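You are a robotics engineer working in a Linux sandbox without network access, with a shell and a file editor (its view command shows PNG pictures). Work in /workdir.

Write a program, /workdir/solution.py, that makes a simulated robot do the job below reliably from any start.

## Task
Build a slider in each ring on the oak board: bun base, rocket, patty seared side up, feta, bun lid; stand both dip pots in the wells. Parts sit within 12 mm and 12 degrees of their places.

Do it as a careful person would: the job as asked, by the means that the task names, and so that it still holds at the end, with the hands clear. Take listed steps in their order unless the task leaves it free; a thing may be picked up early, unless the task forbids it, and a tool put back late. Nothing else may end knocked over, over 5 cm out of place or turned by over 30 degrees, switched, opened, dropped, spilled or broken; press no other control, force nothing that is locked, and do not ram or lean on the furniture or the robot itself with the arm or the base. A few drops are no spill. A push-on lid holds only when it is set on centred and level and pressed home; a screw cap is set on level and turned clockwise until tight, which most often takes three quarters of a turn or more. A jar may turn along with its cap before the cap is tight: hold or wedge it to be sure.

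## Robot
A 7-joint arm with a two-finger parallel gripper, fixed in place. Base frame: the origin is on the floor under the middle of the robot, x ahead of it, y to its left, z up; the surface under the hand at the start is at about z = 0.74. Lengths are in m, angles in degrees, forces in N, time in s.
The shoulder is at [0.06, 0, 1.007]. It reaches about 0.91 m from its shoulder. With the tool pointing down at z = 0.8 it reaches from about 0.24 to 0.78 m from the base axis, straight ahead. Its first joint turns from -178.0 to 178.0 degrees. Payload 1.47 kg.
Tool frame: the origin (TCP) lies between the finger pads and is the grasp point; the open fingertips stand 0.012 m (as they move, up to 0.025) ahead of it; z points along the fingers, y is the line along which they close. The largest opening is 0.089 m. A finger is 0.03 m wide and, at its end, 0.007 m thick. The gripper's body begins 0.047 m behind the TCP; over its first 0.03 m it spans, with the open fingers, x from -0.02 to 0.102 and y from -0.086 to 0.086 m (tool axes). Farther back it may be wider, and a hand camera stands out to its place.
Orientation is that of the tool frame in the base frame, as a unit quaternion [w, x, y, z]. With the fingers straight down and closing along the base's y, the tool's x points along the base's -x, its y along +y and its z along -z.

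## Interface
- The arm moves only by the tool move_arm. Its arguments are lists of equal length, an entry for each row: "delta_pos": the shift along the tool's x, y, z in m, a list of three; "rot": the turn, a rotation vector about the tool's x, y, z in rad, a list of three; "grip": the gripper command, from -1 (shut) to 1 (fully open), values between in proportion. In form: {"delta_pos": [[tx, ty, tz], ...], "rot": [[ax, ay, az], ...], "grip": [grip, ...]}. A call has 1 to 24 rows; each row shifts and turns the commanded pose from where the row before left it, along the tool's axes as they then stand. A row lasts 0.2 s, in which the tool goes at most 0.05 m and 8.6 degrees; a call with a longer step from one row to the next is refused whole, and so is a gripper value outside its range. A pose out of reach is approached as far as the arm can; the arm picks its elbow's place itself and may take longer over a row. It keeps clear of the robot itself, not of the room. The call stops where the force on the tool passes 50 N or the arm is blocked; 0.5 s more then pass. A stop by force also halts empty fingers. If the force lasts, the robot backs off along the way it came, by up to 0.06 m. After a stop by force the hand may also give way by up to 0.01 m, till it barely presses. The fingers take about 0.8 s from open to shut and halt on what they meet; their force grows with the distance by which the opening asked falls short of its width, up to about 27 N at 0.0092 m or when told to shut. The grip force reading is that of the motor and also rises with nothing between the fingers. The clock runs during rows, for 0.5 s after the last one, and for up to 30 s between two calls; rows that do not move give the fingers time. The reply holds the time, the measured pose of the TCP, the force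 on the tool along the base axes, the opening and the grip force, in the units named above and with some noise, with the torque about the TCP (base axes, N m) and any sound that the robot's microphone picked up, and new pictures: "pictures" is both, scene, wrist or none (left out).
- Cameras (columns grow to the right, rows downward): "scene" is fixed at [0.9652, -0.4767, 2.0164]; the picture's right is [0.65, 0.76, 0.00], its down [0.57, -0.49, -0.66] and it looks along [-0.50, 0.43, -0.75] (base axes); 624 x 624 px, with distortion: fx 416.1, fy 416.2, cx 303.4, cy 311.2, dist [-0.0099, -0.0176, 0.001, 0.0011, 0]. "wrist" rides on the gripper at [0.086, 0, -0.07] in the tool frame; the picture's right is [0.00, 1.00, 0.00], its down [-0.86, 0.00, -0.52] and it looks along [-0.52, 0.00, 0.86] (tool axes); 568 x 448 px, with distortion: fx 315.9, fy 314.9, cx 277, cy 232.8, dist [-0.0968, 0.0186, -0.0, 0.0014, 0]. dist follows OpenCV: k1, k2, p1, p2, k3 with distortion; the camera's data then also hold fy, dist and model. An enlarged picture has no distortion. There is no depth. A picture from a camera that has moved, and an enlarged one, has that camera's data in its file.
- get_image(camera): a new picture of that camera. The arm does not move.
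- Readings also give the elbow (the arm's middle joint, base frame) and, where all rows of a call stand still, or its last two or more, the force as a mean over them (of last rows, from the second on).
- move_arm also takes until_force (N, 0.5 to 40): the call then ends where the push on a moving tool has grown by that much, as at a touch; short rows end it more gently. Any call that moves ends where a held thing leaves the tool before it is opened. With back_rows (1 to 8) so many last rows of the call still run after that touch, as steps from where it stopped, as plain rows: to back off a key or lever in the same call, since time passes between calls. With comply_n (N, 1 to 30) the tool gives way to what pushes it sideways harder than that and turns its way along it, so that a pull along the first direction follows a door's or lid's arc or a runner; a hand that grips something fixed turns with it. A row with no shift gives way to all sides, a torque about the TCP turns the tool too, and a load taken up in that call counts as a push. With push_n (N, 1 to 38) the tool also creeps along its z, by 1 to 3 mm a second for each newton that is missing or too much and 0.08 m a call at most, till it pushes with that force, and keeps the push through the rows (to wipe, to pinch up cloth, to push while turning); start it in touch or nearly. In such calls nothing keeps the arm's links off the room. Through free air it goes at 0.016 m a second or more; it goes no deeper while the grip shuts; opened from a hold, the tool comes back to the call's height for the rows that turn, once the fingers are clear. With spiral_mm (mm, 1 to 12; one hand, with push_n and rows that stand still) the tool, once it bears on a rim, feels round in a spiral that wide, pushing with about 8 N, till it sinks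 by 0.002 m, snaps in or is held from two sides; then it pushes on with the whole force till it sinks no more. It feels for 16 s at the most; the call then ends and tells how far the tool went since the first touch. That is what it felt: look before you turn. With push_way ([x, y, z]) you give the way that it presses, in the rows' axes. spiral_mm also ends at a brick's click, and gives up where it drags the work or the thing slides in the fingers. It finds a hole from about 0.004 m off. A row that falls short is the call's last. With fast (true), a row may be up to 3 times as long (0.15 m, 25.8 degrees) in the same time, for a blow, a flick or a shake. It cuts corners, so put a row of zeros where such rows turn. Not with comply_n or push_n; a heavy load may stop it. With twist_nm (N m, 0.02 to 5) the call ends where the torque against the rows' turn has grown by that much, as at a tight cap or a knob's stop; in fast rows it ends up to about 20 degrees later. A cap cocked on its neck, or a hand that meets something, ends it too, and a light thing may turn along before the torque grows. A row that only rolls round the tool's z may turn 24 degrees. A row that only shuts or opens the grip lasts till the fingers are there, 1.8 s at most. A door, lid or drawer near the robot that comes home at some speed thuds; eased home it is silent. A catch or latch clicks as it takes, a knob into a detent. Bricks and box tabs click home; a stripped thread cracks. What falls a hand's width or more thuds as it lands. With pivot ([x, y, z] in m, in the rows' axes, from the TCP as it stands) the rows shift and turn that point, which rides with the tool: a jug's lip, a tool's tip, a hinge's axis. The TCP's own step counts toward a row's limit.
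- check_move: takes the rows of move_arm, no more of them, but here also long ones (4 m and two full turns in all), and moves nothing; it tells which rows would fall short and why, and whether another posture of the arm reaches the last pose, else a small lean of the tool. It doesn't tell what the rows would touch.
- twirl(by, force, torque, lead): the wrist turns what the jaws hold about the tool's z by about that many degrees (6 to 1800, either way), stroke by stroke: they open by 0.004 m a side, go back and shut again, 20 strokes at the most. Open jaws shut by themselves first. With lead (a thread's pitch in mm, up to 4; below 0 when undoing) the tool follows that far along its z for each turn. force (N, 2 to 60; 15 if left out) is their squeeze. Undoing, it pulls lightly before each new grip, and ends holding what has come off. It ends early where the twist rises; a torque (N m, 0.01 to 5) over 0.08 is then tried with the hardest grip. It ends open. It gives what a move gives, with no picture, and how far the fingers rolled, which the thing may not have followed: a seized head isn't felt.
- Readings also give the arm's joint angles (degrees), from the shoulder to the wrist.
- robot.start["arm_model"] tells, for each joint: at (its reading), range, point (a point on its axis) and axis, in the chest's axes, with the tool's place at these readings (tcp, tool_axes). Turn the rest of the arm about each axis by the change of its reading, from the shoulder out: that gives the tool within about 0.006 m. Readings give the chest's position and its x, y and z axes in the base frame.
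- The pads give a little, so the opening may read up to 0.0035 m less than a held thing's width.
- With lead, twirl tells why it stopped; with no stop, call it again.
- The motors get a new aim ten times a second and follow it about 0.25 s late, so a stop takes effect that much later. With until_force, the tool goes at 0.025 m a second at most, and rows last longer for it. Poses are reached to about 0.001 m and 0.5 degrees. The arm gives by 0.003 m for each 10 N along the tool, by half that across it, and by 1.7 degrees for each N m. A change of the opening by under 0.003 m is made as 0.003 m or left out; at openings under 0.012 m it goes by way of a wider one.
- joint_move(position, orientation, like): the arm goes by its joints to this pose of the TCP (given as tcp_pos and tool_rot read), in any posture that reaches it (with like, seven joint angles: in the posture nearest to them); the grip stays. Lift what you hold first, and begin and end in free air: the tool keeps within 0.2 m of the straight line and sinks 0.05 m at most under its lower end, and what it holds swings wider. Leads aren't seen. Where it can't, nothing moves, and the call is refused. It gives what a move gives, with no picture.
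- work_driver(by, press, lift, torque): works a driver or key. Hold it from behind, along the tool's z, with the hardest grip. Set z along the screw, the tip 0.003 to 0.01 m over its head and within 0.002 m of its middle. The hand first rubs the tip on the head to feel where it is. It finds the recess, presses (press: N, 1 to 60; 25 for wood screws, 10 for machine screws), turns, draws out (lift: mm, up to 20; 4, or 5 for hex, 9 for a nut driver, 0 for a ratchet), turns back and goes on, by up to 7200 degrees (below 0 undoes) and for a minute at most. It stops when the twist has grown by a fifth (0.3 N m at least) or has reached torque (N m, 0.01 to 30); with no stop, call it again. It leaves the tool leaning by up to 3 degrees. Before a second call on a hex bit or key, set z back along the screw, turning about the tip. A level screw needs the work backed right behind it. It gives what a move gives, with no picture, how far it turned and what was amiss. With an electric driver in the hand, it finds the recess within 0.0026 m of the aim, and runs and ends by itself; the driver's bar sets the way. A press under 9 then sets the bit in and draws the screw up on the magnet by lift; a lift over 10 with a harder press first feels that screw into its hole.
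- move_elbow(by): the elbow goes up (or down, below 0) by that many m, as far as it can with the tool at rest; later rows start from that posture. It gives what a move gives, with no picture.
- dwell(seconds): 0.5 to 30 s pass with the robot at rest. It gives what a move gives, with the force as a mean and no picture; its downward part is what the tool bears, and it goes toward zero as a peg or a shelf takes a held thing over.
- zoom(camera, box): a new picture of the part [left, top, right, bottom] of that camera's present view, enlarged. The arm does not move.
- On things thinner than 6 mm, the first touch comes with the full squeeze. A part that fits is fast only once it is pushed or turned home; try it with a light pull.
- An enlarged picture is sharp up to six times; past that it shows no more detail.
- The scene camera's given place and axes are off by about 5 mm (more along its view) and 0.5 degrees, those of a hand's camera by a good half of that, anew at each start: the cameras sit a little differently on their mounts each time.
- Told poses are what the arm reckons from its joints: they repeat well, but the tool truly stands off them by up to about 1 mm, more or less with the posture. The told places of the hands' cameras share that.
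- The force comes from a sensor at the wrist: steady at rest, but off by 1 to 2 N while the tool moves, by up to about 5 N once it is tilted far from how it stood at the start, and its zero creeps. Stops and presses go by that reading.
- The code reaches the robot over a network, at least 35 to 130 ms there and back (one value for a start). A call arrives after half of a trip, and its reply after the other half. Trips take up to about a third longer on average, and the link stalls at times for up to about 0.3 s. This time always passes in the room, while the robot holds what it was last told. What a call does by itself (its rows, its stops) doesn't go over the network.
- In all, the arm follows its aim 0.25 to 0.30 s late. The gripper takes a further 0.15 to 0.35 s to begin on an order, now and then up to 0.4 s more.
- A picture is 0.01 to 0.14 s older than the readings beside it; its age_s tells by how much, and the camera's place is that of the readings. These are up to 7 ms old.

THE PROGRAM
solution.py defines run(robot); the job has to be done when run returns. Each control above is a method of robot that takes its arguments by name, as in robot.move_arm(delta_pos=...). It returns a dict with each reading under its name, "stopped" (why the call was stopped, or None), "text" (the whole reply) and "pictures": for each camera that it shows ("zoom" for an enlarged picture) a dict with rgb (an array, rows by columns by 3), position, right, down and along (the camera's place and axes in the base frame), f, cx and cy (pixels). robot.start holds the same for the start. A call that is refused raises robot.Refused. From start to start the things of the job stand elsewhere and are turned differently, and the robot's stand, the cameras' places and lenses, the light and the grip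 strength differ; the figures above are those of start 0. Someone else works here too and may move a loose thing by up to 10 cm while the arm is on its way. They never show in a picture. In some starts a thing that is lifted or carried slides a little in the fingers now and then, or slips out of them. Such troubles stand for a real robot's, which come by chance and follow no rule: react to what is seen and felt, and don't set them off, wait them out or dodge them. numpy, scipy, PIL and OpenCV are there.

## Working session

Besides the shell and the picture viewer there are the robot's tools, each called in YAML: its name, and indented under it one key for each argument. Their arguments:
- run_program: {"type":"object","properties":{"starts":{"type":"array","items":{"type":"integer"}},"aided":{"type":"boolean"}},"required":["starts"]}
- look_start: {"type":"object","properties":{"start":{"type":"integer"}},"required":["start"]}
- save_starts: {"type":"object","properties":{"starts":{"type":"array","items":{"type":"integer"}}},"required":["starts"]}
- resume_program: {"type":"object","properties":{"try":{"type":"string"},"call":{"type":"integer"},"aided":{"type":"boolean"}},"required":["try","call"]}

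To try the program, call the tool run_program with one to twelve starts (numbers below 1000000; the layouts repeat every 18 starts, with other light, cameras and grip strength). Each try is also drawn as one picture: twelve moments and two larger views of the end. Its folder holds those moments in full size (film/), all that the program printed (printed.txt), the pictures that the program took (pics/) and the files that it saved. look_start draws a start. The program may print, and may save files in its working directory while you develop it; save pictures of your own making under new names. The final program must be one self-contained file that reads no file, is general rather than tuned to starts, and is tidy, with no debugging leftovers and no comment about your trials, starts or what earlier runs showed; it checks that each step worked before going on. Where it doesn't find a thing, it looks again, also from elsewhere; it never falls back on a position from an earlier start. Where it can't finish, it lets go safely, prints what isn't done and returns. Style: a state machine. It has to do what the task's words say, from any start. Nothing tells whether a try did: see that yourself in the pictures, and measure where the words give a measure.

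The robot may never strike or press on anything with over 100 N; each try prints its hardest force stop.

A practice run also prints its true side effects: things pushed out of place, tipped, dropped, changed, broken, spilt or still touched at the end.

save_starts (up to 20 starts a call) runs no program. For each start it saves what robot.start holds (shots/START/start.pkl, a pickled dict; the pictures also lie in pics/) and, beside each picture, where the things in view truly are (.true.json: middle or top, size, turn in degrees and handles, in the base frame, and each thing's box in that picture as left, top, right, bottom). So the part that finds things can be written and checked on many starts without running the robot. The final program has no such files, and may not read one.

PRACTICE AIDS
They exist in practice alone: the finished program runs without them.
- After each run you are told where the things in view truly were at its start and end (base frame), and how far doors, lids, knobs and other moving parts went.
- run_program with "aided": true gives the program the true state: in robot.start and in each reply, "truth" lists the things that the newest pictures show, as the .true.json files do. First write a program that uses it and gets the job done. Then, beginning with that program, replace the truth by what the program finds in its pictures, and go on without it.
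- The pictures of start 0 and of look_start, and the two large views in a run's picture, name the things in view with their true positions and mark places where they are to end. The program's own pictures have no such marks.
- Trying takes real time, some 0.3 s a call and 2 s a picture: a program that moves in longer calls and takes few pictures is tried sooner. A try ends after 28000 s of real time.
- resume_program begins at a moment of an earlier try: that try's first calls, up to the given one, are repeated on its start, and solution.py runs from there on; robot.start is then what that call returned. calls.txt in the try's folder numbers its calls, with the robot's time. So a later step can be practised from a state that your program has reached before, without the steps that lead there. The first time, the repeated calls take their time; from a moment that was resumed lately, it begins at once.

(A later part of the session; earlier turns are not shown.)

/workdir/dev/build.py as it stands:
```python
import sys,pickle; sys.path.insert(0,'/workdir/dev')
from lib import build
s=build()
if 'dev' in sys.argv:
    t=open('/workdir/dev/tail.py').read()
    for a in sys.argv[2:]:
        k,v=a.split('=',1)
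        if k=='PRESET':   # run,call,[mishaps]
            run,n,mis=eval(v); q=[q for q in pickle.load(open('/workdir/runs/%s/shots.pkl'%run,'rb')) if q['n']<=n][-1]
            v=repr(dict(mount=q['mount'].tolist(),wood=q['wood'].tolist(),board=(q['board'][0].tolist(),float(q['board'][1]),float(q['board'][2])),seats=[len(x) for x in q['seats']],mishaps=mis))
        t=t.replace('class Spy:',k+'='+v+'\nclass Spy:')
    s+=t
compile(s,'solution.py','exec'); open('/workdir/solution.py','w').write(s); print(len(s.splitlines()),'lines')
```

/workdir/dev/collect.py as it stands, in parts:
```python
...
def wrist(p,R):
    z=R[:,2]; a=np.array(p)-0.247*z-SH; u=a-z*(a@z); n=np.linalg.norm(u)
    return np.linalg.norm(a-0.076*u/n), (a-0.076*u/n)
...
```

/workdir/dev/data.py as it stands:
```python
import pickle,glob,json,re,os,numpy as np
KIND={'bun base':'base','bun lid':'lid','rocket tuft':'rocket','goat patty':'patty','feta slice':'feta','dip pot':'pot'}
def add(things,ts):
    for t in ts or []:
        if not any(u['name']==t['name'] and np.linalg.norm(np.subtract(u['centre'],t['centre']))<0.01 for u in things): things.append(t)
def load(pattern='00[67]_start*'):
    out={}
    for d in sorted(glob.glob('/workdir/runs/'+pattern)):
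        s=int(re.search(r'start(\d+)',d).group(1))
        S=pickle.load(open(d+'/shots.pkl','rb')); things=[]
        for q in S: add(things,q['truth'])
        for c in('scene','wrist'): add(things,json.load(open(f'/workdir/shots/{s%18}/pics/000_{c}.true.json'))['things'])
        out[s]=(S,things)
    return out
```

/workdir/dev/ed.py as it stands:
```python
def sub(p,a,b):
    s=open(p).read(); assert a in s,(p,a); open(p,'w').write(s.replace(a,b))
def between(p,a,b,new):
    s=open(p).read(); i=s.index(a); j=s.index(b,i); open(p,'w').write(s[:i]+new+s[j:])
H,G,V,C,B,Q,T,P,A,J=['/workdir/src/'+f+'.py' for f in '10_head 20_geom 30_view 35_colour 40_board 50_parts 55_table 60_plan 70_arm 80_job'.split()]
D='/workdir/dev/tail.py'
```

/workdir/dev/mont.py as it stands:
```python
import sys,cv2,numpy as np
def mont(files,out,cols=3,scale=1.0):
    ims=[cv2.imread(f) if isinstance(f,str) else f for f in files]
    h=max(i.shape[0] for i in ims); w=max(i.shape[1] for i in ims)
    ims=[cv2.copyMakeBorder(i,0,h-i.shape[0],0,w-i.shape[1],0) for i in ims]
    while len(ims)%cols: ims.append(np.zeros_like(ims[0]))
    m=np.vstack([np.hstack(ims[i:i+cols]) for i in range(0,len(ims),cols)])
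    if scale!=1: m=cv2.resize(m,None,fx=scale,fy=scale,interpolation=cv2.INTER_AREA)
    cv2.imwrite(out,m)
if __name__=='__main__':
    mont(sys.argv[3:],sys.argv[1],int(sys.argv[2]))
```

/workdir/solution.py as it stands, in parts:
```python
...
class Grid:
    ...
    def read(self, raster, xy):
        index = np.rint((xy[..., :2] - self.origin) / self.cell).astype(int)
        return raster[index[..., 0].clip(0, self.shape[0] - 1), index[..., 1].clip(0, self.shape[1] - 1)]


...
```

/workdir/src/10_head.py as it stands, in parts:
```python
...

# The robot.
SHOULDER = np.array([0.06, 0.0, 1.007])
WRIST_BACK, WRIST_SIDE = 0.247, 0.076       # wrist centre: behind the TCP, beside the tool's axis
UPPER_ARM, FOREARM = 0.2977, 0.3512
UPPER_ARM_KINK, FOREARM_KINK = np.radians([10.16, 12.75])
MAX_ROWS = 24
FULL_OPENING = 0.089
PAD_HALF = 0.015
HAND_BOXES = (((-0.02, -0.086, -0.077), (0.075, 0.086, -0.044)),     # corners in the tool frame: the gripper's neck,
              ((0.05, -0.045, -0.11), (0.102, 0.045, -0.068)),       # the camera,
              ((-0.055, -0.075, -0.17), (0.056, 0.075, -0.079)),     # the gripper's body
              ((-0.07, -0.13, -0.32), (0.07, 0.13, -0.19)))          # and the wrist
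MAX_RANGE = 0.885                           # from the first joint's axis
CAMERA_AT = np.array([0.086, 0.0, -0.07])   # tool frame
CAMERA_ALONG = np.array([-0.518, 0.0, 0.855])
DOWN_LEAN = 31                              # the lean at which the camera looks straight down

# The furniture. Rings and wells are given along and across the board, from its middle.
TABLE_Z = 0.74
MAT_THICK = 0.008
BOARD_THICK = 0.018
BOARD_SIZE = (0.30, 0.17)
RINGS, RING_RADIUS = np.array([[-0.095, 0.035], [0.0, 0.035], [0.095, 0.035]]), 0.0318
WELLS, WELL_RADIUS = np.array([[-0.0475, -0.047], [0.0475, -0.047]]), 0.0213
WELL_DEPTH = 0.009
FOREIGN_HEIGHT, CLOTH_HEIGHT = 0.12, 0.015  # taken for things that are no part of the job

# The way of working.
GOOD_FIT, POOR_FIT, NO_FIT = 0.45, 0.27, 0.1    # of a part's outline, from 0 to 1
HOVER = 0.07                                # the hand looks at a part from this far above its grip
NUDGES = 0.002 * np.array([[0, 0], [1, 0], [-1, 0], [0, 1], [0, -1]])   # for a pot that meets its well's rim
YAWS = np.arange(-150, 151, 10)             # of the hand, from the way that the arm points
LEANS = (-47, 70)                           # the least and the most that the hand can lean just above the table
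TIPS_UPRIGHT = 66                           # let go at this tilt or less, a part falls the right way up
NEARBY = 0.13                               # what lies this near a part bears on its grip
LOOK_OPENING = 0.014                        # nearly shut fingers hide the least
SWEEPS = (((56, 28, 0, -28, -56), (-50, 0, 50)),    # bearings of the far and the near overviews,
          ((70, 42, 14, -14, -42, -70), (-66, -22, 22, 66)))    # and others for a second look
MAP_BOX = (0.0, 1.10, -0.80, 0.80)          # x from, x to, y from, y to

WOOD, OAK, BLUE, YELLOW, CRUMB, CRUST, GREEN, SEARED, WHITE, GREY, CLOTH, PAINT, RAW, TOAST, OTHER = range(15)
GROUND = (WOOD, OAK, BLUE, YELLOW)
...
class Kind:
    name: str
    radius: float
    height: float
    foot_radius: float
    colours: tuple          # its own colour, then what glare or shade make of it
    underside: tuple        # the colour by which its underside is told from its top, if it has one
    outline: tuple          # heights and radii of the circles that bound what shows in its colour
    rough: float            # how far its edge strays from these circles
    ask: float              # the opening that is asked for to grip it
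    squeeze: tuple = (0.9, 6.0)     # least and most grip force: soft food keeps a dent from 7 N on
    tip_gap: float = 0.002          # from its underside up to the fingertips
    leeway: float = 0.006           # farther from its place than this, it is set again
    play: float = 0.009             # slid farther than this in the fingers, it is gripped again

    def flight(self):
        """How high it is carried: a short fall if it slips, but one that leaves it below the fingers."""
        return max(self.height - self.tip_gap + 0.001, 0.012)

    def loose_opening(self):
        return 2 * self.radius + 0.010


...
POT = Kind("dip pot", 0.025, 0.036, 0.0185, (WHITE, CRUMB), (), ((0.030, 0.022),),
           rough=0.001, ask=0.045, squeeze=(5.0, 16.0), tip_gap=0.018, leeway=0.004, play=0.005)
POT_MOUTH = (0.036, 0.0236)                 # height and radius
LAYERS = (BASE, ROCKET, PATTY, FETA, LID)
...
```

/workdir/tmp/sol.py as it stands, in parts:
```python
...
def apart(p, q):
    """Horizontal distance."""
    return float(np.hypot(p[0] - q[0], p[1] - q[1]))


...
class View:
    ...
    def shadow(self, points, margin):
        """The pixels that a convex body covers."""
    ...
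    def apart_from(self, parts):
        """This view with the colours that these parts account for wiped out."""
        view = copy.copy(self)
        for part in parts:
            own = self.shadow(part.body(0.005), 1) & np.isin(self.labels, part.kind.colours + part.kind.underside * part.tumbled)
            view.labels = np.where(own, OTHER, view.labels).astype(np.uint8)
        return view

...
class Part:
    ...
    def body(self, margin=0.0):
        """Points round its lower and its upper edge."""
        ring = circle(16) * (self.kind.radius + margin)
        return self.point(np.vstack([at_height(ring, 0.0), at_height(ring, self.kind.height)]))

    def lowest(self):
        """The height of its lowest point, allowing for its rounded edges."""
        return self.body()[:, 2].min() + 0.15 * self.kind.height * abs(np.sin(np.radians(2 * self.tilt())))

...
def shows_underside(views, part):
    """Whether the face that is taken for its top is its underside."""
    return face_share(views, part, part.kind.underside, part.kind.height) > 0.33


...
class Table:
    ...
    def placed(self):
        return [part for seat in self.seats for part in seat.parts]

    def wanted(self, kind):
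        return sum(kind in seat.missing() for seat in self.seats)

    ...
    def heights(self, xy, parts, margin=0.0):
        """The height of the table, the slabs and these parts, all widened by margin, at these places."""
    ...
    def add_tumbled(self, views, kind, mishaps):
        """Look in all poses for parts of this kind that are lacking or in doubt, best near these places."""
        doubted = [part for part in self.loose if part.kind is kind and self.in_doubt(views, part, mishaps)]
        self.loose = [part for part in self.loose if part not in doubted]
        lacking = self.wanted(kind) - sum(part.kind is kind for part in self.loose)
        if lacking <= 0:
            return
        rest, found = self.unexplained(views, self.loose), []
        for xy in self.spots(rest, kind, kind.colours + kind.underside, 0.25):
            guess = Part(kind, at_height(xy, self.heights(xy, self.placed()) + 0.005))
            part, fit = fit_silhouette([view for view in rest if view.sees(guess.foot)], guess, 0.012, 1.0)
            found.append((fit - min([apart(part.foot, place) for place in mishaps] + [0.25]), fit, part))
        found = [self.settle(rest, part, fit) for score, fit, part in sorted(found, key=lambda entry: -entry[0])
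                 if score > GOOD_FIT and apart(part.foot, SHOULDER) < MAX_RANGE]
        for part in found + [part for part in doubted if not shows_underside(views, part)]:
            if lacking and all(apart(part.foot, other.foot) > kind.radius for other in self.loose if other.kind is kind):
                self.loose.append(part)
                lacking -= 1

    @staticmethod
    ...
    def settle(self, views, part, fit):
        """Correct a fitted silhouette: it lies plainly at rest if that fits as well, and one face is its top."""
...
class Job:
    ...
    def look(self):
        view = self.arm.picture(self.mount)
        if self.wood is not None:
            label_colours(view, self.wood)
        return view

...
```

```bash
cd /workdir && cat src/80_job*
```

```text
# ---------------------------------------------------------------------------------------- the job

class State(Enum):
    SURVEY = auto()     # map the table from above and take stock of the seats
    CHOOSE = auto()     # pick the next part and its seat
    APPROACH = auto()   # hover over the part and look again
    GRIP = auto()
    CARRY = auto()
    AIM = auto()        # measure the part in the hand and check its seat
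    SET_DOWN = auto()
    CHECK = auto()      # see that the part sits in its place
    RECOVER = auto()    # after a slip or a knock: let go and get clear
    REVIEW = auto()     # look over the finished board
    END = auto()


class Job:
    def __init__(self, robot):
        self.arm = Arm(robot)
        self.seats = ([Seat(f"ring {n}", ring, LAYERS) for n, ring in enumerate(RINGS, 1)]
                      + [Seat(f"well {n}", well, (POT,), WELL_DEPTH) for n, well in enumerate(WELLS, 1)])
        self.mount, self.wood = np.zeros(6), None
        self.board = self.table = None
        self.part = self.seat = self.goal = self.grip = self.hold = self.release = None
        self.stale = False      # the map is known to be out of date
        self.mishaps = []       # the kinds of the parts with which something went wrong, and where
        self.tries = Counter()

    def run(self):
        state = State.SURVEY
        while state is not State.END:
            state = self.step(state)
        self.finish()

    def step(self, state):
        self.tries[state] += 1
        if not self.hold and (self.tries[State.SURVEY] > 25 or self.tries[State.APPROACH] > 90):
            return State.END
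        return getattr(self, "do_" + state.name.lower())()

    def finish(self):
        self.rise()
        self.arm.open_to(FULL_OPENING)
        self.arm.jump(self.overview(0))
        undone = [f"{seat.name} lacks " + ", ".join(kind.name for kind in seat.missing())
                  for seat in self.seats if seat.missing()]
        print("Not done: " + "; ".join(undone) + "." if undone else "All three sliders and both pots are in place.")

    # -- looking and moving

    def level(self):
        return self.board.top - BOARD_THICK if self.board else TABLE_Z

    def look(self):
        view = self.arm.picture(self.mount)
        if self.wood is not None:
            label_colours(view, self.wood)
        return view

    def look_from(self, pose):
        self.rise()
        self.arm.jump(pose)
        return self.look()

    def overview(self, swing, reach=0.5, distance=0.5, lean=DOWN_LEAN):
        return look_pose(at_height(SHOULDER[:2] + turn2(swing) @ [reach, 0], self.level()), distance, swing, lean)

    def board_view(self, distance, turned, lean=DOWN_LEAN):
        middle = at_height(self.board.middle, self.board.top)
        return self.look_from(look_pose(middle, distance, azimuth(middle) + turned, lean))

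    def stock_view(self):
        """A view of all the seats: the board lies across the picture, above the fingers."""
        yaw = azimuth(self.board.middle) + wrap(self.board.yaw + 90 - azimuth(self.board.middle), 180)
        point = at_height(self.board.middle - turn2(yaw) @ [0.055, 0], self.board.top)
        return self.look_from(look_pose(point, 0.36, yaw, DOWN_LEAN))

    def rise(self):
        return self.arm.rise_to(self.level() + 0.18)

    def others(self):
        return [part for part in self.table.loose + self.table.placed() if part is not self.part]

    def travel(self, pose):
        """Take the empty hand to a pose over the table, by way of the usual posture if the elbow has strayed."""
        if abs(self.arm.joints[2]) > 35:
            self.rise()
            self.arm.jump(self.overview(azimuth(self.arm.pose[0]), 0.5, 0.33))
        parts = self.table.loose + self.table.placed()
        return self.arm.glide(plan_route(self.table, self.arm.pose, pose, parts, FULL_OPENING))

    # -- finding the board and taking stock

    def set_up(self, views):
        """Calibrate the camera on the board's rings and feel how high the board is."""
        views += [self.board_view(*how) for how in ((0.30, -85), (0.25, 0, 0), (0.30, 85))]
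        fit = calibrate(views, self.board, self.mount, 0.005, 0.005)
        if not fit:
            return False
        self.board = fit[1]
        for view in views:
            view.remount(fit[0])
        self.table = Table(views, self.board, self.seats)
        spot = max(self.board.place(RINGS[[1, 0, 2]]), key=lambda xy: min(
            [apart(xy, part.foot) for part in self.table.loose] + [0.08]))
        touch = at_height(spot, self.board.top + tip_ahead(LOOK_OPENING)), tool_rotation(azimuth(spot))
        self.travel(raised(touch, HOVER))
        views.append(self.look())
        if self.arm.feel(raised(touch, 0.008), 0.005, 4.0) and not self.arm.feel(raised(touch, -0.008), 0.0007, 2.5):
            felt = self.arm.pose[0][2] - tip_ahead(self.arm.opening)
            fit = calibrate(views, replace(self.board, top=felt), self.mount, 0.005, 0.00002) or fit
        self.mount, self.board = fit
        for view in views:
            view.remount(self.mount)
        return True

    def refind_board(self, views, found):
        """Follow the board if it has been moved, with all that stands on it."""
        fit = calibrate(views, replace(found, top=self.board.top), self.mount, 0.00002, 0.00002)
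        old, new = self.board, fit[1] if fit else found
        new.yaw = old.yaw + wrap(new.yaw - old.yaw, 180)
        if max(map(apart, old.place(RINGS), new.place(RINGS))) > (0.003 if fit else 0.012):
            self.board = new
            for part in self.table.placed():
                part.foot[:2] = new.place((part.foot[:2] - old.middle) @ turn2(old.yaw))
        for view in views:
            view.remount(self.mount)

    def shows(self, views, seat, count):
        """Whether the seat has on top the colour that goes with this number of layers."""
        top = seat.pose(self.board, max(count - 1, 0))
        height, colours = (top.kind.outline[-1][0], with_shade(top.kind.colours)) if count else (0.0, (OAK, WOOD))
        return face_share(views, top, colours, height) > 0.65

    def note_top(self, seat, layer, part):
        """Make this part the seat's top layer if it is in its place; if it is not, it counts as loose."""
        lenience = 0.003 * (self.tries[seat, layer] >= 3 or self.tries["checked", seat, layer] > 0)
        in_place = apart(part.foot, seat.pose(self.board, layer).foot) < part.kind.leeway + lenience
        seat.parts[layer:] = [part] if in_place else []
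        self.tries["checked", seat, layer] = int(in_place)
        return in_place

    def take_stock(self, views):
        """Strike from each seat's record the layers that the views show to be gone or out of place."""
        for seat in self.seats:
            for layer in reversed(range(len(seat.parts))):
                part, fit = fit_part(views, seat.pose(self.board, layer), colour_edge, 0.020)
                if fit > GOOD_FIT and (layer == len(seat.parts) - 1 or self.shows(views, seat, layer + 1)):
                    self.note_top(seat, layer, part)
                    break
            else:
                if self.shows(views, seat, 0):
                    seat.parts.clear()

    def note_mishap(self, part):
        self.mishaps.append((part.kind, part.foot[:2].copy()))
        self.stale = True

    def mishap_views(self):
        """Views from three sides of the place where something last went wrong."""
        offset = self.mishaps[-1][1] - SHOULDER[:2]
        place = at_height(SHOULDER[:2] + unit(offset) * np.clip(np.linalg.norm(offset), 0.3, 0.62), self.level())
        return [self.look_from(look_pose(place, 0.33, azimuth(place) + turned, 5)) for turned in (-100, 0, 100)]

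    # -- the states

    def do_survey(self):
        self.rise()
        self.arm.open_to(LOOK_OPENING)
        side = 1 if azimuth(self.arm.pose[0]) > 0 else -1
        outer, inner = SWEEPS[(self.tries[State.SURVEY] - 1) % 2]
        views = self.mishap_views() if self.mishaps else []
        far = [self.look_from(self.overview(side * swing)) for swing in outer]
        views += far + [self.look_from(self.overview(side * swing, 0.21, 0.46, 0)) for swing in inner]
        if self.table is None:
            self.wood = wood_shade(far)
            for view in views:
                label_colours(view, self.wood)
        found = find_board(views, self.level() + BOARD_THICK)
        if found and self.table:
            self.refind_board(views, found)
            views.append(self.stock_view())
            self.take_stock(views)
        elif found:
            self.board = found
            found = self.set_up(views)
        if not found:
            self.tries["no board"] += 1
            return State.SURVEY if self.tries["no board"] < 4 else State.END
        self.table, self.stale = Table(views, self.board, self.seats, self.mishaps), False
        return State.CHOOSE

    def do_choose(self):
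        if self.stale:
            return State.SURVEY
        open_seats = [seat for seat in self.seats if seat.missing()]
        if not open_seats:
            return State.REVIEW
        for kind in KINDS:
            seats = [seat for seat in open_seats if seat.missing()[0] is kind and self.tries[seat.next_layer()] < 7]
            if seats and self.assign(kind, seats):
                return State.APPROACH
            if seats and self.tries["no", kind] < 3:
                self.tries["no", kind] += 1
                return State.SURVEY
        return State.END

    def assign(self, kind, seats):
        """Choose a part that can be gripped and a seat for it; what lies in the seat's way is moved first."""
        goals = {seat: seat.pose(self.board, len(seat.parts)) for seat in seats}
        parts = [part for part in self.table.loose if part.kind is kind and self.tries[self.place_key(part)] < 6]
        parts.sort(key=lambda part: (self.tries[self.place_key(part)] // 2, apart(part.foot, self.board.middle)))
        for part in parts:
            nearest, *_, farthest = sorted(seats * 2, key=lambda seat: apart(goals[seat].foot, part.foot))
            self.seat = nearest if self.board.covers(part.foot) else farthest
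            self.part, self.goal = part, goals[self.seat]
            for other in self.table.loose:
                if other is not part and apart(other.foot, self.goal.foot) < other.kind.radius + kind.radius + 0.012:
                    self.part, self.seat = other, None
            if self.plan():
                return True
        return False

    @staticmethod
    def place_key(part):
        return part.kind, *np.round(part.foot[:2] / 0.04)

    def plan(self):
        """Plan the grip. A tumbled part and a pot that may stand askew are first set down on level ground."""
        part = self.part
        if part.tumbled or part.kind is POT and self.table.may_stand_askew(part):
            self.seat = None
        if part.tumbled:
            found = plan_righting(self.table, part, self.table.free_spots(part, 0.09))
        else:
            goals = [self.goal] if self.seat else self.table.free_spots(part, 0.06)
            found = next(((goal, grip) for goal in goals if (grip := plan_grip(self.table, part, goal))), None)
        self.goal, self.grip = found or (self.goal, None)
        return bool(found)

    def do_approach(self):
        _, pose, self.arm.ask = self.grip
        place, mapped = self.place_key(self.part), self.part.foot
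        self.tries[place] += 1
        if not self.travel(raised(pose, HOVER)):
            return State.RECOVER
        view = self.look()
        if not self.table.confirm(view, self.part, GOOD_FIT if self.tries[place] == 1 else POOR_FIT):
            self.note_mishap(self.part)
            return State.SURVEY
        if not self.table.as_mapped(view, self.part) and self.tries[place] == 1:
            return State.SURVEY
        if self.part.tumbled:
            self.grip = self.grip[0], (pose[0] + self.part.foot - mapped, pose[1]), self.grip[2]
        else:
            self.grip = plan_grip(self.table, self.part, self.goal, near=pose[1])
        return State.GRIP if self.grip else State.CHOOSE

    def do_grip(self):
        _, pose, self.arm.ask = self.grip
        over = raised(pose, np.ptp(self.part.body()[:, 2]) - self.part.kind.tip_gap + 0.012)
        if not self.arm.glide(sweep(self.arm.pose, raised(pose, HOVER - 0.01))[1:] + [over], 0.03):
            return State.RECOVER
        if not self.table.confirm(self.look(), replace(self.part), POOR_FIT) and self.doubt(self.place_key(self.part)):
            return State.RECOVER
        if not self.arm.feel(pose, 0.002, 3.5):
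            if self.arm.pose[0][2] > pose[0][2] + 0.004:
                return State.RECOVER
            self.arm.glide([raised(self.arm.pose, 0.002)])
        else:
            self.arm.rows([pose])
        if not self.arm.close_on(self.part.kind):
            return State.RECOVER
        self.hold = squared_up(self.part.in_frame(self.arm.pose))
        self.table.loose.remove(self.part)
        lifted = self.arm.glide([raised(self.arm.pose, 0.012)], 0.012)
        return State.CARRY if lifted or self.arm.jolted else State.RECOVER

    def held(self):
        return self.hold.carried_by(self.arm.pose)

    def holds(self):
        return self.hold is not None and self.arm.holds(self.hold.kind)

    def do_carry(self):
        release = plan_release(self.table, self.hold, self.goal, self.others(), self.arm.pose[1])
        if release is None or not self.holds():
            return State.RECOVER
        self.release = release[1]
        over = raised(self.release, self.hold.kind.flight() + (self.seat.depth if self.seat else 0.0))
        route = plan_route(self.table, self.arm.pose, over, self.others(), self.arm.opening, self.hold)
        if not self.arm.glide(route, 0.03):
            return State.CARRY if self.arm.jolted and self.doubt(self.goal) else State.RECOVER
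        if not self.holds():
            return State.RECOVER
        return State.AIM if self.seat else State.SET_DOWN

    def do_aim(self):
        view, held = self.look(), self.held()
        seen, fit = fit_close(view, held, 0.016)
        slid = fit < NO_FIT or abs((seen.foot - held.foot) @ held.axes[:, 0]) > held.kind.play
        view = view.behind([held.body(0.003), seen.body(0.003)])
        self.stale = not board_in_place(view, self.board)
        if (slid or self.stale) and self.doubt(self.seat.next_layer()):
            return self.set_aside()
        if self.seat.depth and fit > POOR_FIT:
            shift, _ = fit_shift(*well_rim(view, self.goal.foot[:2], self.board.top, 0.005), 0.0005)
            shift = np.clip(shift - (seen.foot - held.foot)[:2], -0.004, 0.004)
            self.release = self.release[0] + at_height(shift, 0.0), self.release[1]
        return State.SET_DOWN

    def doubt(self, subject):
        """Count a doubt about this subject, and tell whether to act on it."""
        self.tries["doubts", subject] += 1
        return self.tries["doubts", subject] <= 2

    def set_aside(self):
        """Make a free spot the goal of the held part."""
        spots = self.table.free_spots(self.held(), 0.06)
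        self.seat = None
        self.goal = next((spot for spot in spots if plan_release(
            self.table, self.hold, spot, self.others(), self.arm.pose[1])), self.goal)
        return State.CARRY

    def sink_pot(self):
        """Lower the held pot into its well, with small nudges if it meets the rim. True once it is in."""
        position, rotation = self.release
        for nudge in at_height(NUDGES, 0.0) @ turn("z", heading(rotation[:, 0])).T:
            pose = position + nudge, rotation
            self.arm.glide([raised(pose, WELL_DEPTH + 0.005)], 0.012)
            if not self.holds():
                break
            self.arm.feel(raised(pose, -0.003), 0.001, 4.0)
            if self.arm.pose[0][2] < position[2] + 0.5 * WELL_DEPTH:
                return True
            if not self.holds():
                break
        return False

    def do_set_down(self):
        if self.seat and self.seat.depth:
            if not self.sink_pot():
                return State.RECOVER
        elif self.arm.feel(raised(self.release, -0.006 if self.seat else -0.015), 0.001, 2.0):
            if self.seat and self.doubt(self.seat.next_layer()):
                return State.RECOVER
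        elif self.seat and self.arm.pose[0][2] > self.release[0][2] + 0.010 and self.doubt(self.seat.next_layer()):
            return State.RECOVER
        self.arm.open_to(self.hold.kind.loose_opening())
        self.hold = None
        self.arm.ask += 0.004
        return State.CHECK if self.arm.glide([raised(self.arm.pose, HOVER)], 0.03) else State.RECOVER

    def do_check(self):
        if self.part.tumbled:
            self.note_mishap(self.goal)
            return State.SURVEY
        view = self.look()
        if self.seat is None:
            self.table.loose.append(self.goal)
            self.stale |= not self.table.confirm(view, self.goal, GOOD_FIT)
            return State.CHOOSE
        layer = len(self.seat.parts)
        self.tries[self.seat, layer] += 1
        self.seat.parts.append(self.goal)
        part, fit = fit_close(view, self.goal, 0.020)
        if not (board_in_place(view, self.board) and fit > GOOD_FIT and self.note_top(self.seat, layer, part)):
            self.note_mishap(self.goal)
        return State.CHOOSE

    def do_recover(self):
        self.note_mishap(self.held() if self.hold else self.part)
        if self.holds():
            self.tries["knocks"] += 1
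            if self.tries["knocks"] < 8:
                return self.set_aside()
            for _ in range(6):
                if not self.arm.feel(raised(self.arm.pose, -0.024), 0.001, 2.5):
                    break
        self.hold = None
        self.arm.open_to(max(self.arm.ask, self.part.kind.loose_opening()))
        return State.SURVEY

    def do_review(self):
        self.rise()
        self.arm.open_to(LOOK_OPENING)
        self.take_stock([self.board_view(0.36, -80), self.stock_view(), self.board_view(0.36, 80)])
        return State.SURVEY if any(seat.missing() for seat in self.seats) else State.END


def run(robot):
    Job(robot).run()
```

```bash
cd /workdir && cat tmp/t6.py; cat dev/perc.py; cat dev/lib.py; cat dev/ev.py; ls runs | tail -30; nproc
```

```text
import sys; sys.path.insert(0,'/workdir/dev')
from perc import *
S=shots('039_start66')
I=[i for i,q in enumerate(S) if 370<=q['n']<=396]; q=S[I[-1]]
print({(t['name'],tuple(t['centre']),t['tilt']) for s in S[I[0]:] for t in s['truth'] if t['name']=='dip pot'})
V=[mk(S,i,q['mount']) for i in I]; B=brd(q)
tb=m.Table(V,B,seats(B,[len(x) for x in q['seats']])); print(B.place(m.WELLS)*1e3)
U=tb.unexplained(V,[])
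for xy in tb.spots(U,m.POT,m.POT.colours[:1],.45):
    p,f=tb.locate(U,m.POT,xy); print(xy*1e3,show([p]),f)
ims=[]
for v in V:
    c=v.project(np.array([.501,-.071,.78]))
    if 50<c[0]<518 and 50<c[1]<398:
        x,y=c.astype(int); ims.append(np.vstack([cv2.resize(a[y-45:y+45,x-45:x+45],(180,180),interpolation=cv2.INTER_CUBIC if k==0 else cv2.INTER_NEAREST) for k,a in enumerate((bgr(v),lab(v)))]))
cv2.imwrite('tmp/m1.png',np.hstack(ims[:8]))
print('loose',show(tb.loose),[(p.tumbled,p.centre()*1e3,m.heading(p.axes[:,2])) for p in tb.loose])
for xy in tb.spots(U,m.POT,m.POT.colours,.25):
    g=m.Part(m.POT,m.at_height(xy,tb.heights(xy,tb.placed())+.005)); vs=[v for v in U if v.sees(g.foot)]
    if vs: p,f=m.fit_silhouette(vs,g,.012,1.); print(xy*1e3,len(vs),p.centre()*1e3,'%.0f %.2f'%(p.tilt(),f))
for p in tb.loose:
    print('edge fit',m.fit_part(V,p,m.colour_edge,.008)[1]); G=tb.free_spots(p,.06); g=m.plan_grip(tb,p,G[0]); print(show(G[:1]),g)
import sys,time; sys.path.insert(0,'/workdir/dev')
from data import *; from lib import module; import cv2
from mont import mont
m=module(); np.set_printoptions(precision=1,suppress=True,linewidth=200)
PAL=np.array([[110,140,170],[70,100,150],[200,90,30],[0,220,230],[200,255,200],[0,110,255],[0,170,0],[0,0,160],[255,255,255],[110,110,110],[200,0,200],[120,120,0],[160,120,255],[0,200,255],[0,0,0]],'u1')
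def lab(v):
    im=PAL[v.labels]; im[v.clear<.5]//=3; return im
def views(S,mount):
    V=[m.View(q['pic'],(q['p'],q['R']),q['width'],mount) for q in S]
    w=m.wood_shade(V[:5])
    for v in V: m.label_colours(v,w)
    return V
K={'base':m.BASE,'lid':m.LID,'rocket':m.ROCKET,'patty':m.PATTY,'feta':m.FETA,'pot':m.POT}
import pickle
def shots(run): return pickle.load(open('/workdir/runs/%s/shots.pkl'%run,'rb'))
def mk(S,i,mount=None,wood=None):
    q=S[i]; v=m.View(q['pic'],(q['p'],q['R']),q['width'],q['mount'] if mount is None else mount)
    m.label_colours(v,q['wood'] if q['wood'] is not None else S[-1]['wood']); return v
def brd(q): return m.Slab(*q['board'])
def seats(board,counts):
    ss=[m.Seat(f"ring {n}", ring, m.LAYERS) for n, ring in enumerate(m.RINGS, 1)]+[m.Seat(f"well {n}", well, (m.POT,), m.WELL_DEPTH) for n, well in enumerate(m.WELLS, 1)]
    for s,c in zip(ss,counts): s.parts=[s.pose(board,i) for i in range(c)]
    return ss
def bgr(v): return np.ascontiguousarray(v.rgb[...,::-1])
def show(ps): return [(p.kind.name,(p.foot*1e3).round(1).tolist(),round(p.tilt())) for p in ps]
import glob,types,sys
def build(upto='99'):
    return ''.join(open(f).read() for f in sorted(glob.glob('/workdir/src/*.py')) if f.split('/')[-1][:2]<=upto)
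def module():
    open('/workdir/tmp/sol.py','w').write(build()); sys.path.insert(0,'/workdir/tmp')
    import sol; return sol
import sys,glob,re
# context round the events of runs
ctx=int(sys.argv[2]) if len(sys.argv)>2 else 2
for d in sorted(glob.glob('/workdir/runs/'+sys.argv[1]+'*')):
    L=open(d+'/log.txt').read().splitlines(); print('==',d.split('/')[-1]); keep=set()
    for i,l in enumerate(L):
        if re.search('RECOVER|>SURVEY|SURVEY>|DOUBT|STOP|NOT SEATED',l): keep|=set(range(max(0,i-ctx),min(len(L),i+2))) if not 'SURVEY>' in l else {i}
    for i in sorted(keep): print(re.sub(r' mount .*? top',' top',L[i])[:170])
025_start40
026_start42
027_start40
028_start36
029_start40
030_start40
031_start40
032_start40
033_start36
034_start36
035_start54
035_start55
035_start56
035_start57
035_start58
035_start59
036_start60
036_start61
036_start62
036_start63
036_start64
036_start65
037_start61
038_start61
039_start66
039_start67
039_start68
039_start69
039_start70
039_start71
2
```

```bash
cd /workdir && cat > tmp/e1.py <<'EOF'
import sys; sys.path.insert(0,'/workdir/dev')
from ed import *
sub(T,'''            found.append((fit - min([apart(part.foot, place) for place in mishaps] + [0.25]), fit, part))
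        found = [self.settle(rest, part, fit) for score, fit, part in sorted(found, key=lambda entry: -entry[0])
                 if score > GOOD_FIT and apart(part.foot, SHOULDER) < MAX_RANGE]
        for part in found + [part for part in doubted if not shows_underside(views, part)]:
            if lacking and all(apart(part.foot, other.foot) > kind.radius for other in self.loose if other.kind is kind):
                self.loose.append(part)
                lacking -= 1
''','''            score = fit - min([apart(part.foot, place) for place in mishaps] + [0.25])
            if score > GOOD_FIT and self.plausible(part, fit):
                found.append((score, fit, part))
        found = [self.settle(rest, part, fit) for _, fit, part in sorted(found, key=lambda entry: -entry[0])]
        for part in found + [part for part in doubted if not shows_underside(views, part)]:
            alike = [other for other in self.loose if other.kind is kind]
            if len(alike) < self.wanted(kind) and all(apart(part.foot, other.foot) > kind.radius for other in alike):
                self.loose.append(part)

    def plausible(self, part, fit):
        """Whether a fitted silhouette can be a part. Much else is as pale as a dip, so more is asked of a pot."""
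        under = self.heights(part.body(), self.loose + self.placed())
        grounded = under.min() - 0.012 < part.lowest() < under.max() + 0.012
        return apart(part.foot, SHOULDER) < MAX_RANGE and (part.kind is not POT or grounded and fit > SURE_FIT)
''')
sub(T,'''        lacking = self.wanted(kind) - sum(part.kind is kind for part in self.loose)
        if lacking <= 0:
            return
''','''        if sum(part.kind is kind for part in self.loose) >= self.wanted(kind):
            return
''')
sub(H,'''GOOD_FIT, POOR_FIT, NO_FIT = 0.45, 0.27, 0.1    # of a part's outline, from 0 to 1
''','''SURE_FIT, GOOD_FIT, POOR_FIT, NO_FIT = 0.8, 0.45, 0.27, 0.1     # of a part's outline, from 0 to 1
''')
EOF
python3 tmp/e1.py && python3 tmp/t6.py 2>&1 | tail -32 && python3 dev/build.py dev "PRESET=('039_start66',369,[('dip pot',[0.5,-0.07])])"; tail -5 runs/039_start66/calls.txt; sed -n 360,372p runs/039_start66/calls.txt | cut -c1-200
```

```text
set()
[[411.3 -63.7]
 [506.2 -69.3]]
[508. -64.] [('dip pot', [506.7, -69.6, 748.9], 0)] 0.27825494294446146
[788. 216.] [('dip pot', [787.4, 223.6, 739.9], 0)] 0.26016050785444206
[792. 308.] [('dip pot', [787.1, 318.8, 739.9], 0)] 0.19189931276164895
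[184. 424.] [('dip pot', [176.0, 418.0, 739.9], 0)] 0.07752735852362931
[368.7  20.9] [('dip pot', [368.7, 20.9, 834.9], 0)] 0.0
[463.5  15.3] [('dip pot', [468.4, 21.6, 834.9], 0)] 0.03144943750803098
[558.4   9.8] [('dip pot', [558.4, 9.8, 834.9], 0)] 0.0
loose [('dip pot', [490.6, -73.0, 760.0], 38)] [(False, array([501.5, -71. , 774.2]), 10.400727209448794)]
[508. -64.] 10 [501.5 -71.  774.2] 38 0.96
[788. 216.] 3 [802.4 223.8 744.2] 33 0.73
[792. 308.] 3 [824.8 325.7 768.4] 73 0.73
[856. 220.] 2 [801.8 227.1 733.2] 17 0.70
[512. -80.] 11 [501.5 -71.1 773.5] 39 0.95
[544.  24.] 6 [521.1   1.9 900.8] 80 0.78
[224. 668.] 2 [200.3 681.4 759.7] 64 0.67
[184. 424.] 4 [200.7 443.7 803.5] 74 0.55
[368.  40.] 5 [363.2  61.1 884.4] 144 0.26
[368.7  20.9] 5 [337.3  63.6 880.5] 144 0.30
[463.5  15.3] 9 [496.4  -4.5 855.6] 99 0.74
[558.4   9.8] 5 [540.3  59.2 868.7] 97 0.55
edge fit 0.5379835040814749
[('dip pot', [492.0, -188.0, 739.9], 0)] (np.float64(5.599654083664762), (array([ 0.5, -0.1,  0.8]), array([[ 0.9,  0.3, -0.2],
       [ 0.3, -0.9,  0. ],
       [-0.2, -0.1, -1. ]])), 0.07400000000000001)
1664 lines
477 821.6 s get_image
478 826.9 s joint_move
479 826.9 s get_image
480 832.8 s move_arm
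481 836.0 s joint_move
360 655.6 s move_arm
361 657.6 s move_arm
362 658.8 s move_arm
363 660.4 s move_arm
364 665.1 s move_arm
365 666.1 s dwell
366 667.1 s dwell
367 668.2 s dwell
368 669.2 s dwell
369 670.4 s move_arm
370 672.2 s move_arm
371 673.6 s move_arm
372 674.8 s move_arm
```

resume_program:
  try: "039_start66"
  call: 369
  aided: true

```text
start 66: the program ran to its end; ended at 824 s after 87 calls; force stops 0; side effects: none; picture: runs/040_start66/film.png
truly, at the start (base frame, m): oak tasting board middle [0.46, -0.02, 0.749], turned -3.0 degrees; bun base middle [0.388, 0.403, 0.748], turned -64.0 degrees; bun base middle [0.216, 0.295, 0.753], turned 140.0 degrees; bun base middle [0.423, 0.286, 0.756], turned -76.0 degrees; rocket tuft middle [0.308, -0.181, 0.745], turned -154.0 degrees; rocket tuft middle [0.467, -0.253, 0.753], turned 0.0 degrees; rocket tuft middle [0.498, -0.334, 0.753], turned 169.0 degrees; goat patty middle [0.29, -0.365, 0.757], turned 49.0 degrees; goat patty middle [0.402, -0.36, 0.757], turned -163.0 degrees; goat patty middle [0.572, -0.201, 0.749], turned 139.0 degrees; feta slice middle [0.316, -0.447, 0.753], turned -150.0 degrees; feta slice middle [0.547, -0.414, 0.75], turned -133.0 degrees; feta slice middle [0.235, -0.443, 0.745], turned 100.0 degrees; bun lid middle [0.268, 0.197, 0.759], turned 170.0 degrees; bun lid middle [0.317, 0.289, 0.759], turned -53.0 degrees; bun lid middle [0.44, 0.197, 0.759], turned -96.0 degrees
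truly, at the end (base frame, m): oak tasting board middle [0.46, -0.02, 0.749], turned -3.0 degrees; bun base middle [0.366, 0.02, 0.766], turned -100.0 degrees; bun base middle [0.463, 0.016, 0.766], turned -21.0 degrees; bun base middle [0.555, 0.009, 0.766], turned -92.0 degrees; rocket tuft middle [0.367, 0.022, 0.779], turned 15.0 degrees; goat patty middle [0.461, 0.017, 0.793], turned 87.0 degrees; goat patty middle [0.365, 0.021, 0.793], turned 144.0 degrees; bun lid middle [0.462, 0.015, 0.823], turned 150.0 degrees; bun lid middle [0.367, 0.021, 0.823], turned -78.0 degrees; bun lid middle [0.558, 0.011, 0.823], turned -102.0 degrees; dip pot middle [0.505, -0.068, 0.767], turned -164.0 degrees; dip pot middle [0.409, -0.064, 0.767], turned -70.0 degrees
All three sliders and both pots are in place.
t 824 calls 87 ['54:AIM>CARRY(dip pot)']
```

```bash
cd /workdir && cut -c1-220 runs/040_start66/log.txt
```

```text
27 705s SURVEY>CHOOSE {'dip pot': 1} mount [-0.6  1.   3.6] [-2.1  0.6 -3.7] top 757.9 seats [5, 5, 5, 1, 0] board err [1.5 0.4] -0.3
27 705s CHOOSE>APPROACH dip pot at [491.4 -72.6 759.8] -> None
29 721s APPROACH>GRIP err n/a cost 5.7 lean 27 op 74 J [-21.  13.  12. 116.  -2.  63. -27.]
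  over: fit 0.48 [ 0.1 -0.1 -0.1]
37 737s GRIP>CARRY ask 45.0 w 49.7 gf 10.5 calls 8 hold [-11.4  -0.   45.7]
38 741s CARRY>SET_DOWN gf 10.7 J [ -50.   13.   18.  136.   46.   30. -108.]
41 747s SET_DOWN>CHECK at [0.1 0.2 0.4] F [0.0, -0.1, -0.1] touch
42 747s CHECK>CHOOSE 
42 747s CHOOSE>APPROACH dip pot at [ 492.1 -188.   739.9] -> well 2
44 752s APPROACH>GRIP err n/a cost 0.5 lean 0 op 74 J [-36.  10.  13. 126.  -3.  44.   2.]
  over: fit 0.77 [0.2 0.  0. ]
52 764s GRIP>CARRY ask 45.0 w 47.9 gf 8.6 calls 8 hold [ 0.2  0.  41.4]
53 768s CARRY>AIM gf 8.1 J [-17.  10.   8. 132.  -2.  38.  72.]
54 768s AIM>CARRY true n/a seen 11.4 fit 0.06
55 773s CARRY>SET_DOWN gf 8.2 J [-32.  17.   9. 126.  -4.  37.  23.]
58 778s SET_DOWN>CHECK at [ 0.3  0.3 12. ] F [-0.1, -0.2, 0.5] touch
59 778s CHECK>CHOOSE 
59 778s CHOOSE>APPROACH dip pot at [ 505.  -186.5  739.9] -> well 2
61 780s APPROACH>GRIP err n/a cost 0.5 lean 0 op 74 J [-33.  12.  11. 124.  -3.  45.   2.]
  over: fit 0.76 [ 0.1 -0.3  0. ]
69 792s GRIP>CARRY ask 45.0 w 49.3 gf 10.9 calls 8 hold [-1.2  0.  42.1]
70 797s CARRY>AIM gf 10.6 J [-16.  10.   8. 132.  -3.  38.  62.]
71 797s AIM>SET_DOWN true n/a seen -1.0 fit 0.70
75 806s SET_DOWN>CHECK at [0.2 0.1 0. ] F [0.0, -0.6, 0.7] touch
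76 806s CHECK>CHOOSE true n/a seen [0.6 0.3]
76 806s CHOOSE>REVIEW 
85 819s REVIEW>END 
```

View /workdir/runs/040_start66/film.png

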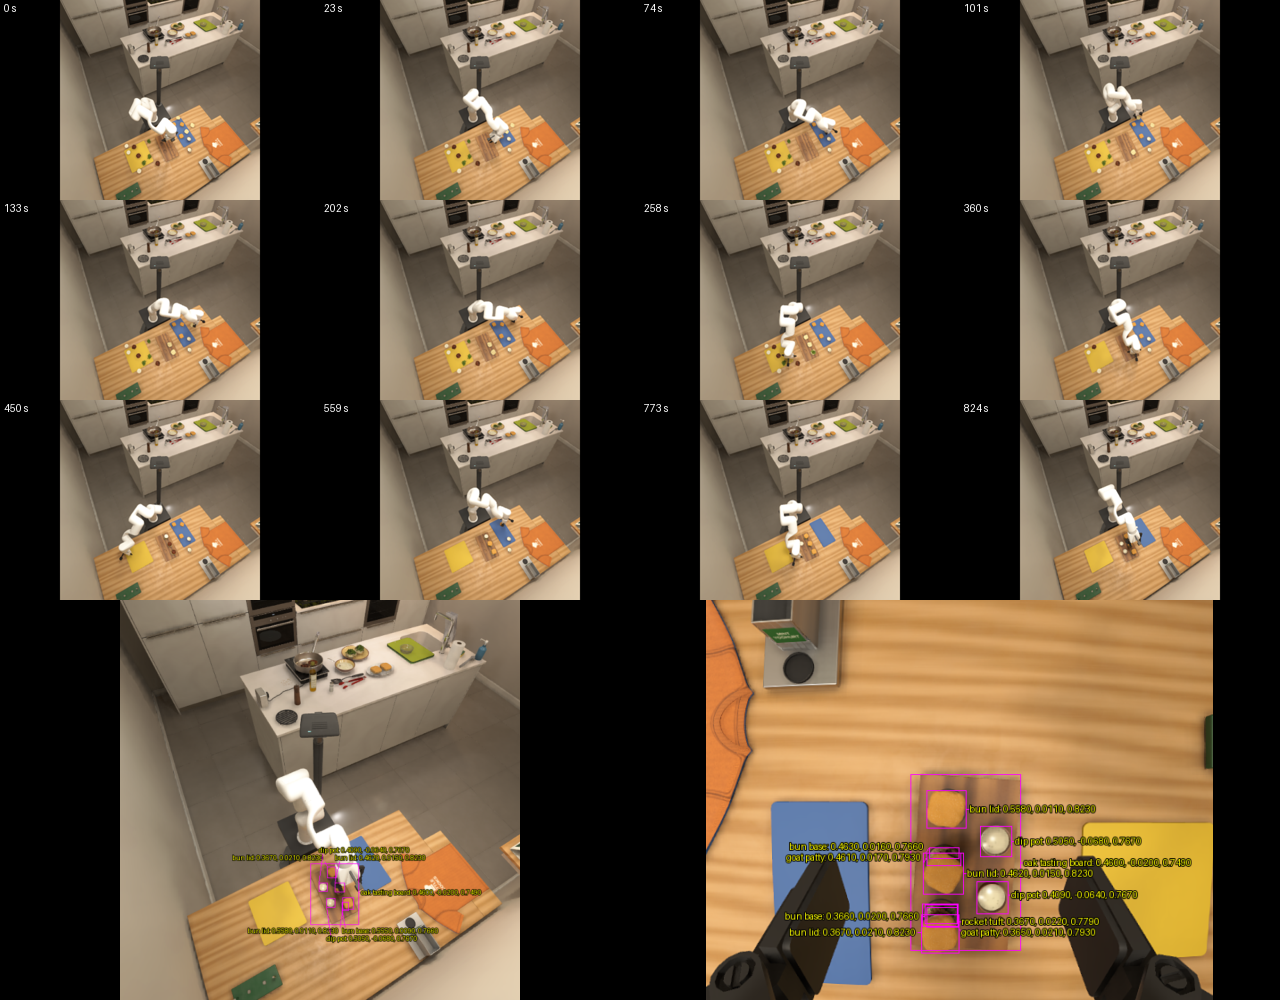

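```bash
cd /workdir && python3 dev/build.py && awk 'length>120{print FILENAME": "FNR": "length}' src/*.py; python3 -m pyflakes solution.py 2>&1 | head; python3 - <<'EOF'
import re,ast
s=open('/workdir/solution.py').read()
t=ast.parse(s)
names=set()
for n in ast.walk(t):
    if isinstance(n,(ast.FunctionDef,ast.ClassDef)): names.add(n.name)
for n in t.body:
    if isinstance(n,ast.Assign):
        for x in ast.walk(n.targets[0]):
            if isinstance(x,ast.Name): names.add(x.id)
for n in sorted(names):
    c=len(re.findall(r'\b'+n+r'\b',s))
    if c<2: print(n,c)
EOF
```

```text
1590 lines
src/30_view.py: 99: 129
python3.13: No module named pyflakes
do_aim 1
do_approach 1
do_carry 1
do_check 1
do_choose 1
do_grip 1
do_recover 1
do_review 1
do_set_down 1
do_survey 1
```

```bash
cd /workdir && cat > tmp/e2.py <<'EOF'
import sys; sys.path.insert(0,'/workdir/dev')
from ed import *
sub(V,'''            own = self.shadow(part.body(0.005), 1) & np.isin(self.labels, part.kind.colours + part.kind.underside * part.tumbled)
''','''            colours = part.kind.colours + (part.kind.underside if part.tumbled else ())
            own = self.shadow(part.body(0.005), 1) & np.isin(self.labels, colours)
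''')
between(H,'# The robot.','WOOD, OAK, BLUE,','''# The robot.
SHOULDER = np.array([0.06, 0.0, 1.007])
UPPER_ARM, FOREARM = 0.2977, 0.3512
UPPER_ARM_KINK, FOREARM_KINK = np.radians([10.16, 12.75])
WRIST_BACK, WRIST_SIDE = 0.247, 0.076           # the wrist's centre: behind the TCP, beside the tool's axis
MAX_RANGE = 0.885                               # from the first joint's axis
MAX_ROWS = 24
FULL_OPENING = 0.089
PAD_HALF = 0.015
CAMERA_AT = np.array([0.086, 0.0, -0.07])       # in the tool frame
CAMERA_ALONG = np.array([-0.518, 0.0, 0.855])
DOWN_LEAN = 31                                  # the lean at which the camera looks straight down

# Boxes in the tool frame round the gripper's neck, the camera, the gripper's body and the wrist.
HAND_BOXES = (((-0.02, -0.086, -0.077), (0.075, 0.086, -0.044)),
              ((0.05, -0.045, -0.11), (0.102, 0.045, -0.068)),
              ((-0.055, -0.075, -0.17), (0.056, 0.075, -0.079)),
              ((-0.07, -0.13, -0.32), (0.07, 0.13, -0.19)))

# The furniture. Rings and wells are given along and across the board, from its middle.
TABLE_Z = 0.74
MAT_THICK = 0.008
BOARD_THICK = 0.018
BOARD_SIZE = (0.30, 0.17)
RINGS, RING_RADIUS = np.array([[-0.095, 0.035], [0.0, 0.035], [0.095, 0.035]]), 0.0318
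WELLS, WELL_RADIUS = np.array([[-0.0475, -0.047], [0.0475, -0.047]]), 0.0213
WELL_DEPTH = 0.009
FOREIGN_HEIGHT, CLOTH_HEIGHT = 0.12, 0.015      # taken for things that are no part of the job

# The way of working.
MAP_BOX = (0.0, 1.10, -0.80, 0.80)              # x from, x to, y from, y to
LOOK_OPENING = 0.014                            # nearly shut fingers hide the least
HOVER = 0.07                                    # the hand looks at a part from this far above its grip
NEARBY = 0.13                                   # what lies this near a part bears on its grip
YAWS = np.arange(-150, 151, 10)                 # of the hand, from the way that the arm points
LEANS = (-47, 70)                               # the least and the most that the hand can lean just above the table
TIPS_UPRIGHT = 66                               # let go at this tilt or less, a part falls the right way up

# Grades of how well an outline fits a picture, from 0 to 1.
SURE_FIT, GOOD_FIT, POOR_FIT, NO_FIT = 0.8, 0.45, 0.27, 0.1

# Bearings of the far and the near overviews, and others for a second look.
SWEEPS = (((56, 28, 0, -28, -56), (-50, 0, 50)),
          ((70, 42, 14, -14, -42, -70), (-66, -22, 22, 66)))

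# Shifts for a pot that meets its well's rim.
NUDGES = 0.002 * np.array([[0, 0], [1, 0], [-1, 0], [0, 1], [0, -1]])

''')
between(H,'    name: str\n    radius','    def flight','''    name: str
    radius: float
    height: float
    foot_radius: float
    colours: tuple                  # its own colour, then what glare or shade make of it
    underside: tuple                # the colour by which its underside is told from its top, if it has one
    outline: tuple                  # heights and radii of the circles that bound what shows in its colour
    rough: float                    # how far its edge strays from these circles
    ask: float                      # the opening that is asked for to grip it
    squeeze: tuple = (0.9, 6.0)     # least and most grip force: soft food keeps a dent from 7 N on
    tip_gap: float = 0.002          # from its underside up to the fingertips
    leeway: float = 0.006           # farther from its place than this, it is set again
    play: float = 0.009             # slid farther than this in the fingers, it is gripped again

''')
sub(H,"POT_MOUTH = (0.036, 0.0236)                 # height and radius","POT_MOUTH = (0.036, 0.0236)         # height and radius")
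EOF
python3 tmp/e2.py && python3 dev/build.py dev "INJECT={'dip pot':0.5,'patty':0.4}" LATE=0.5 SEED=1; awk 'length>120{print FILENAME": "FNR": "length}' src/*.py
```

```text
1675 lines
```

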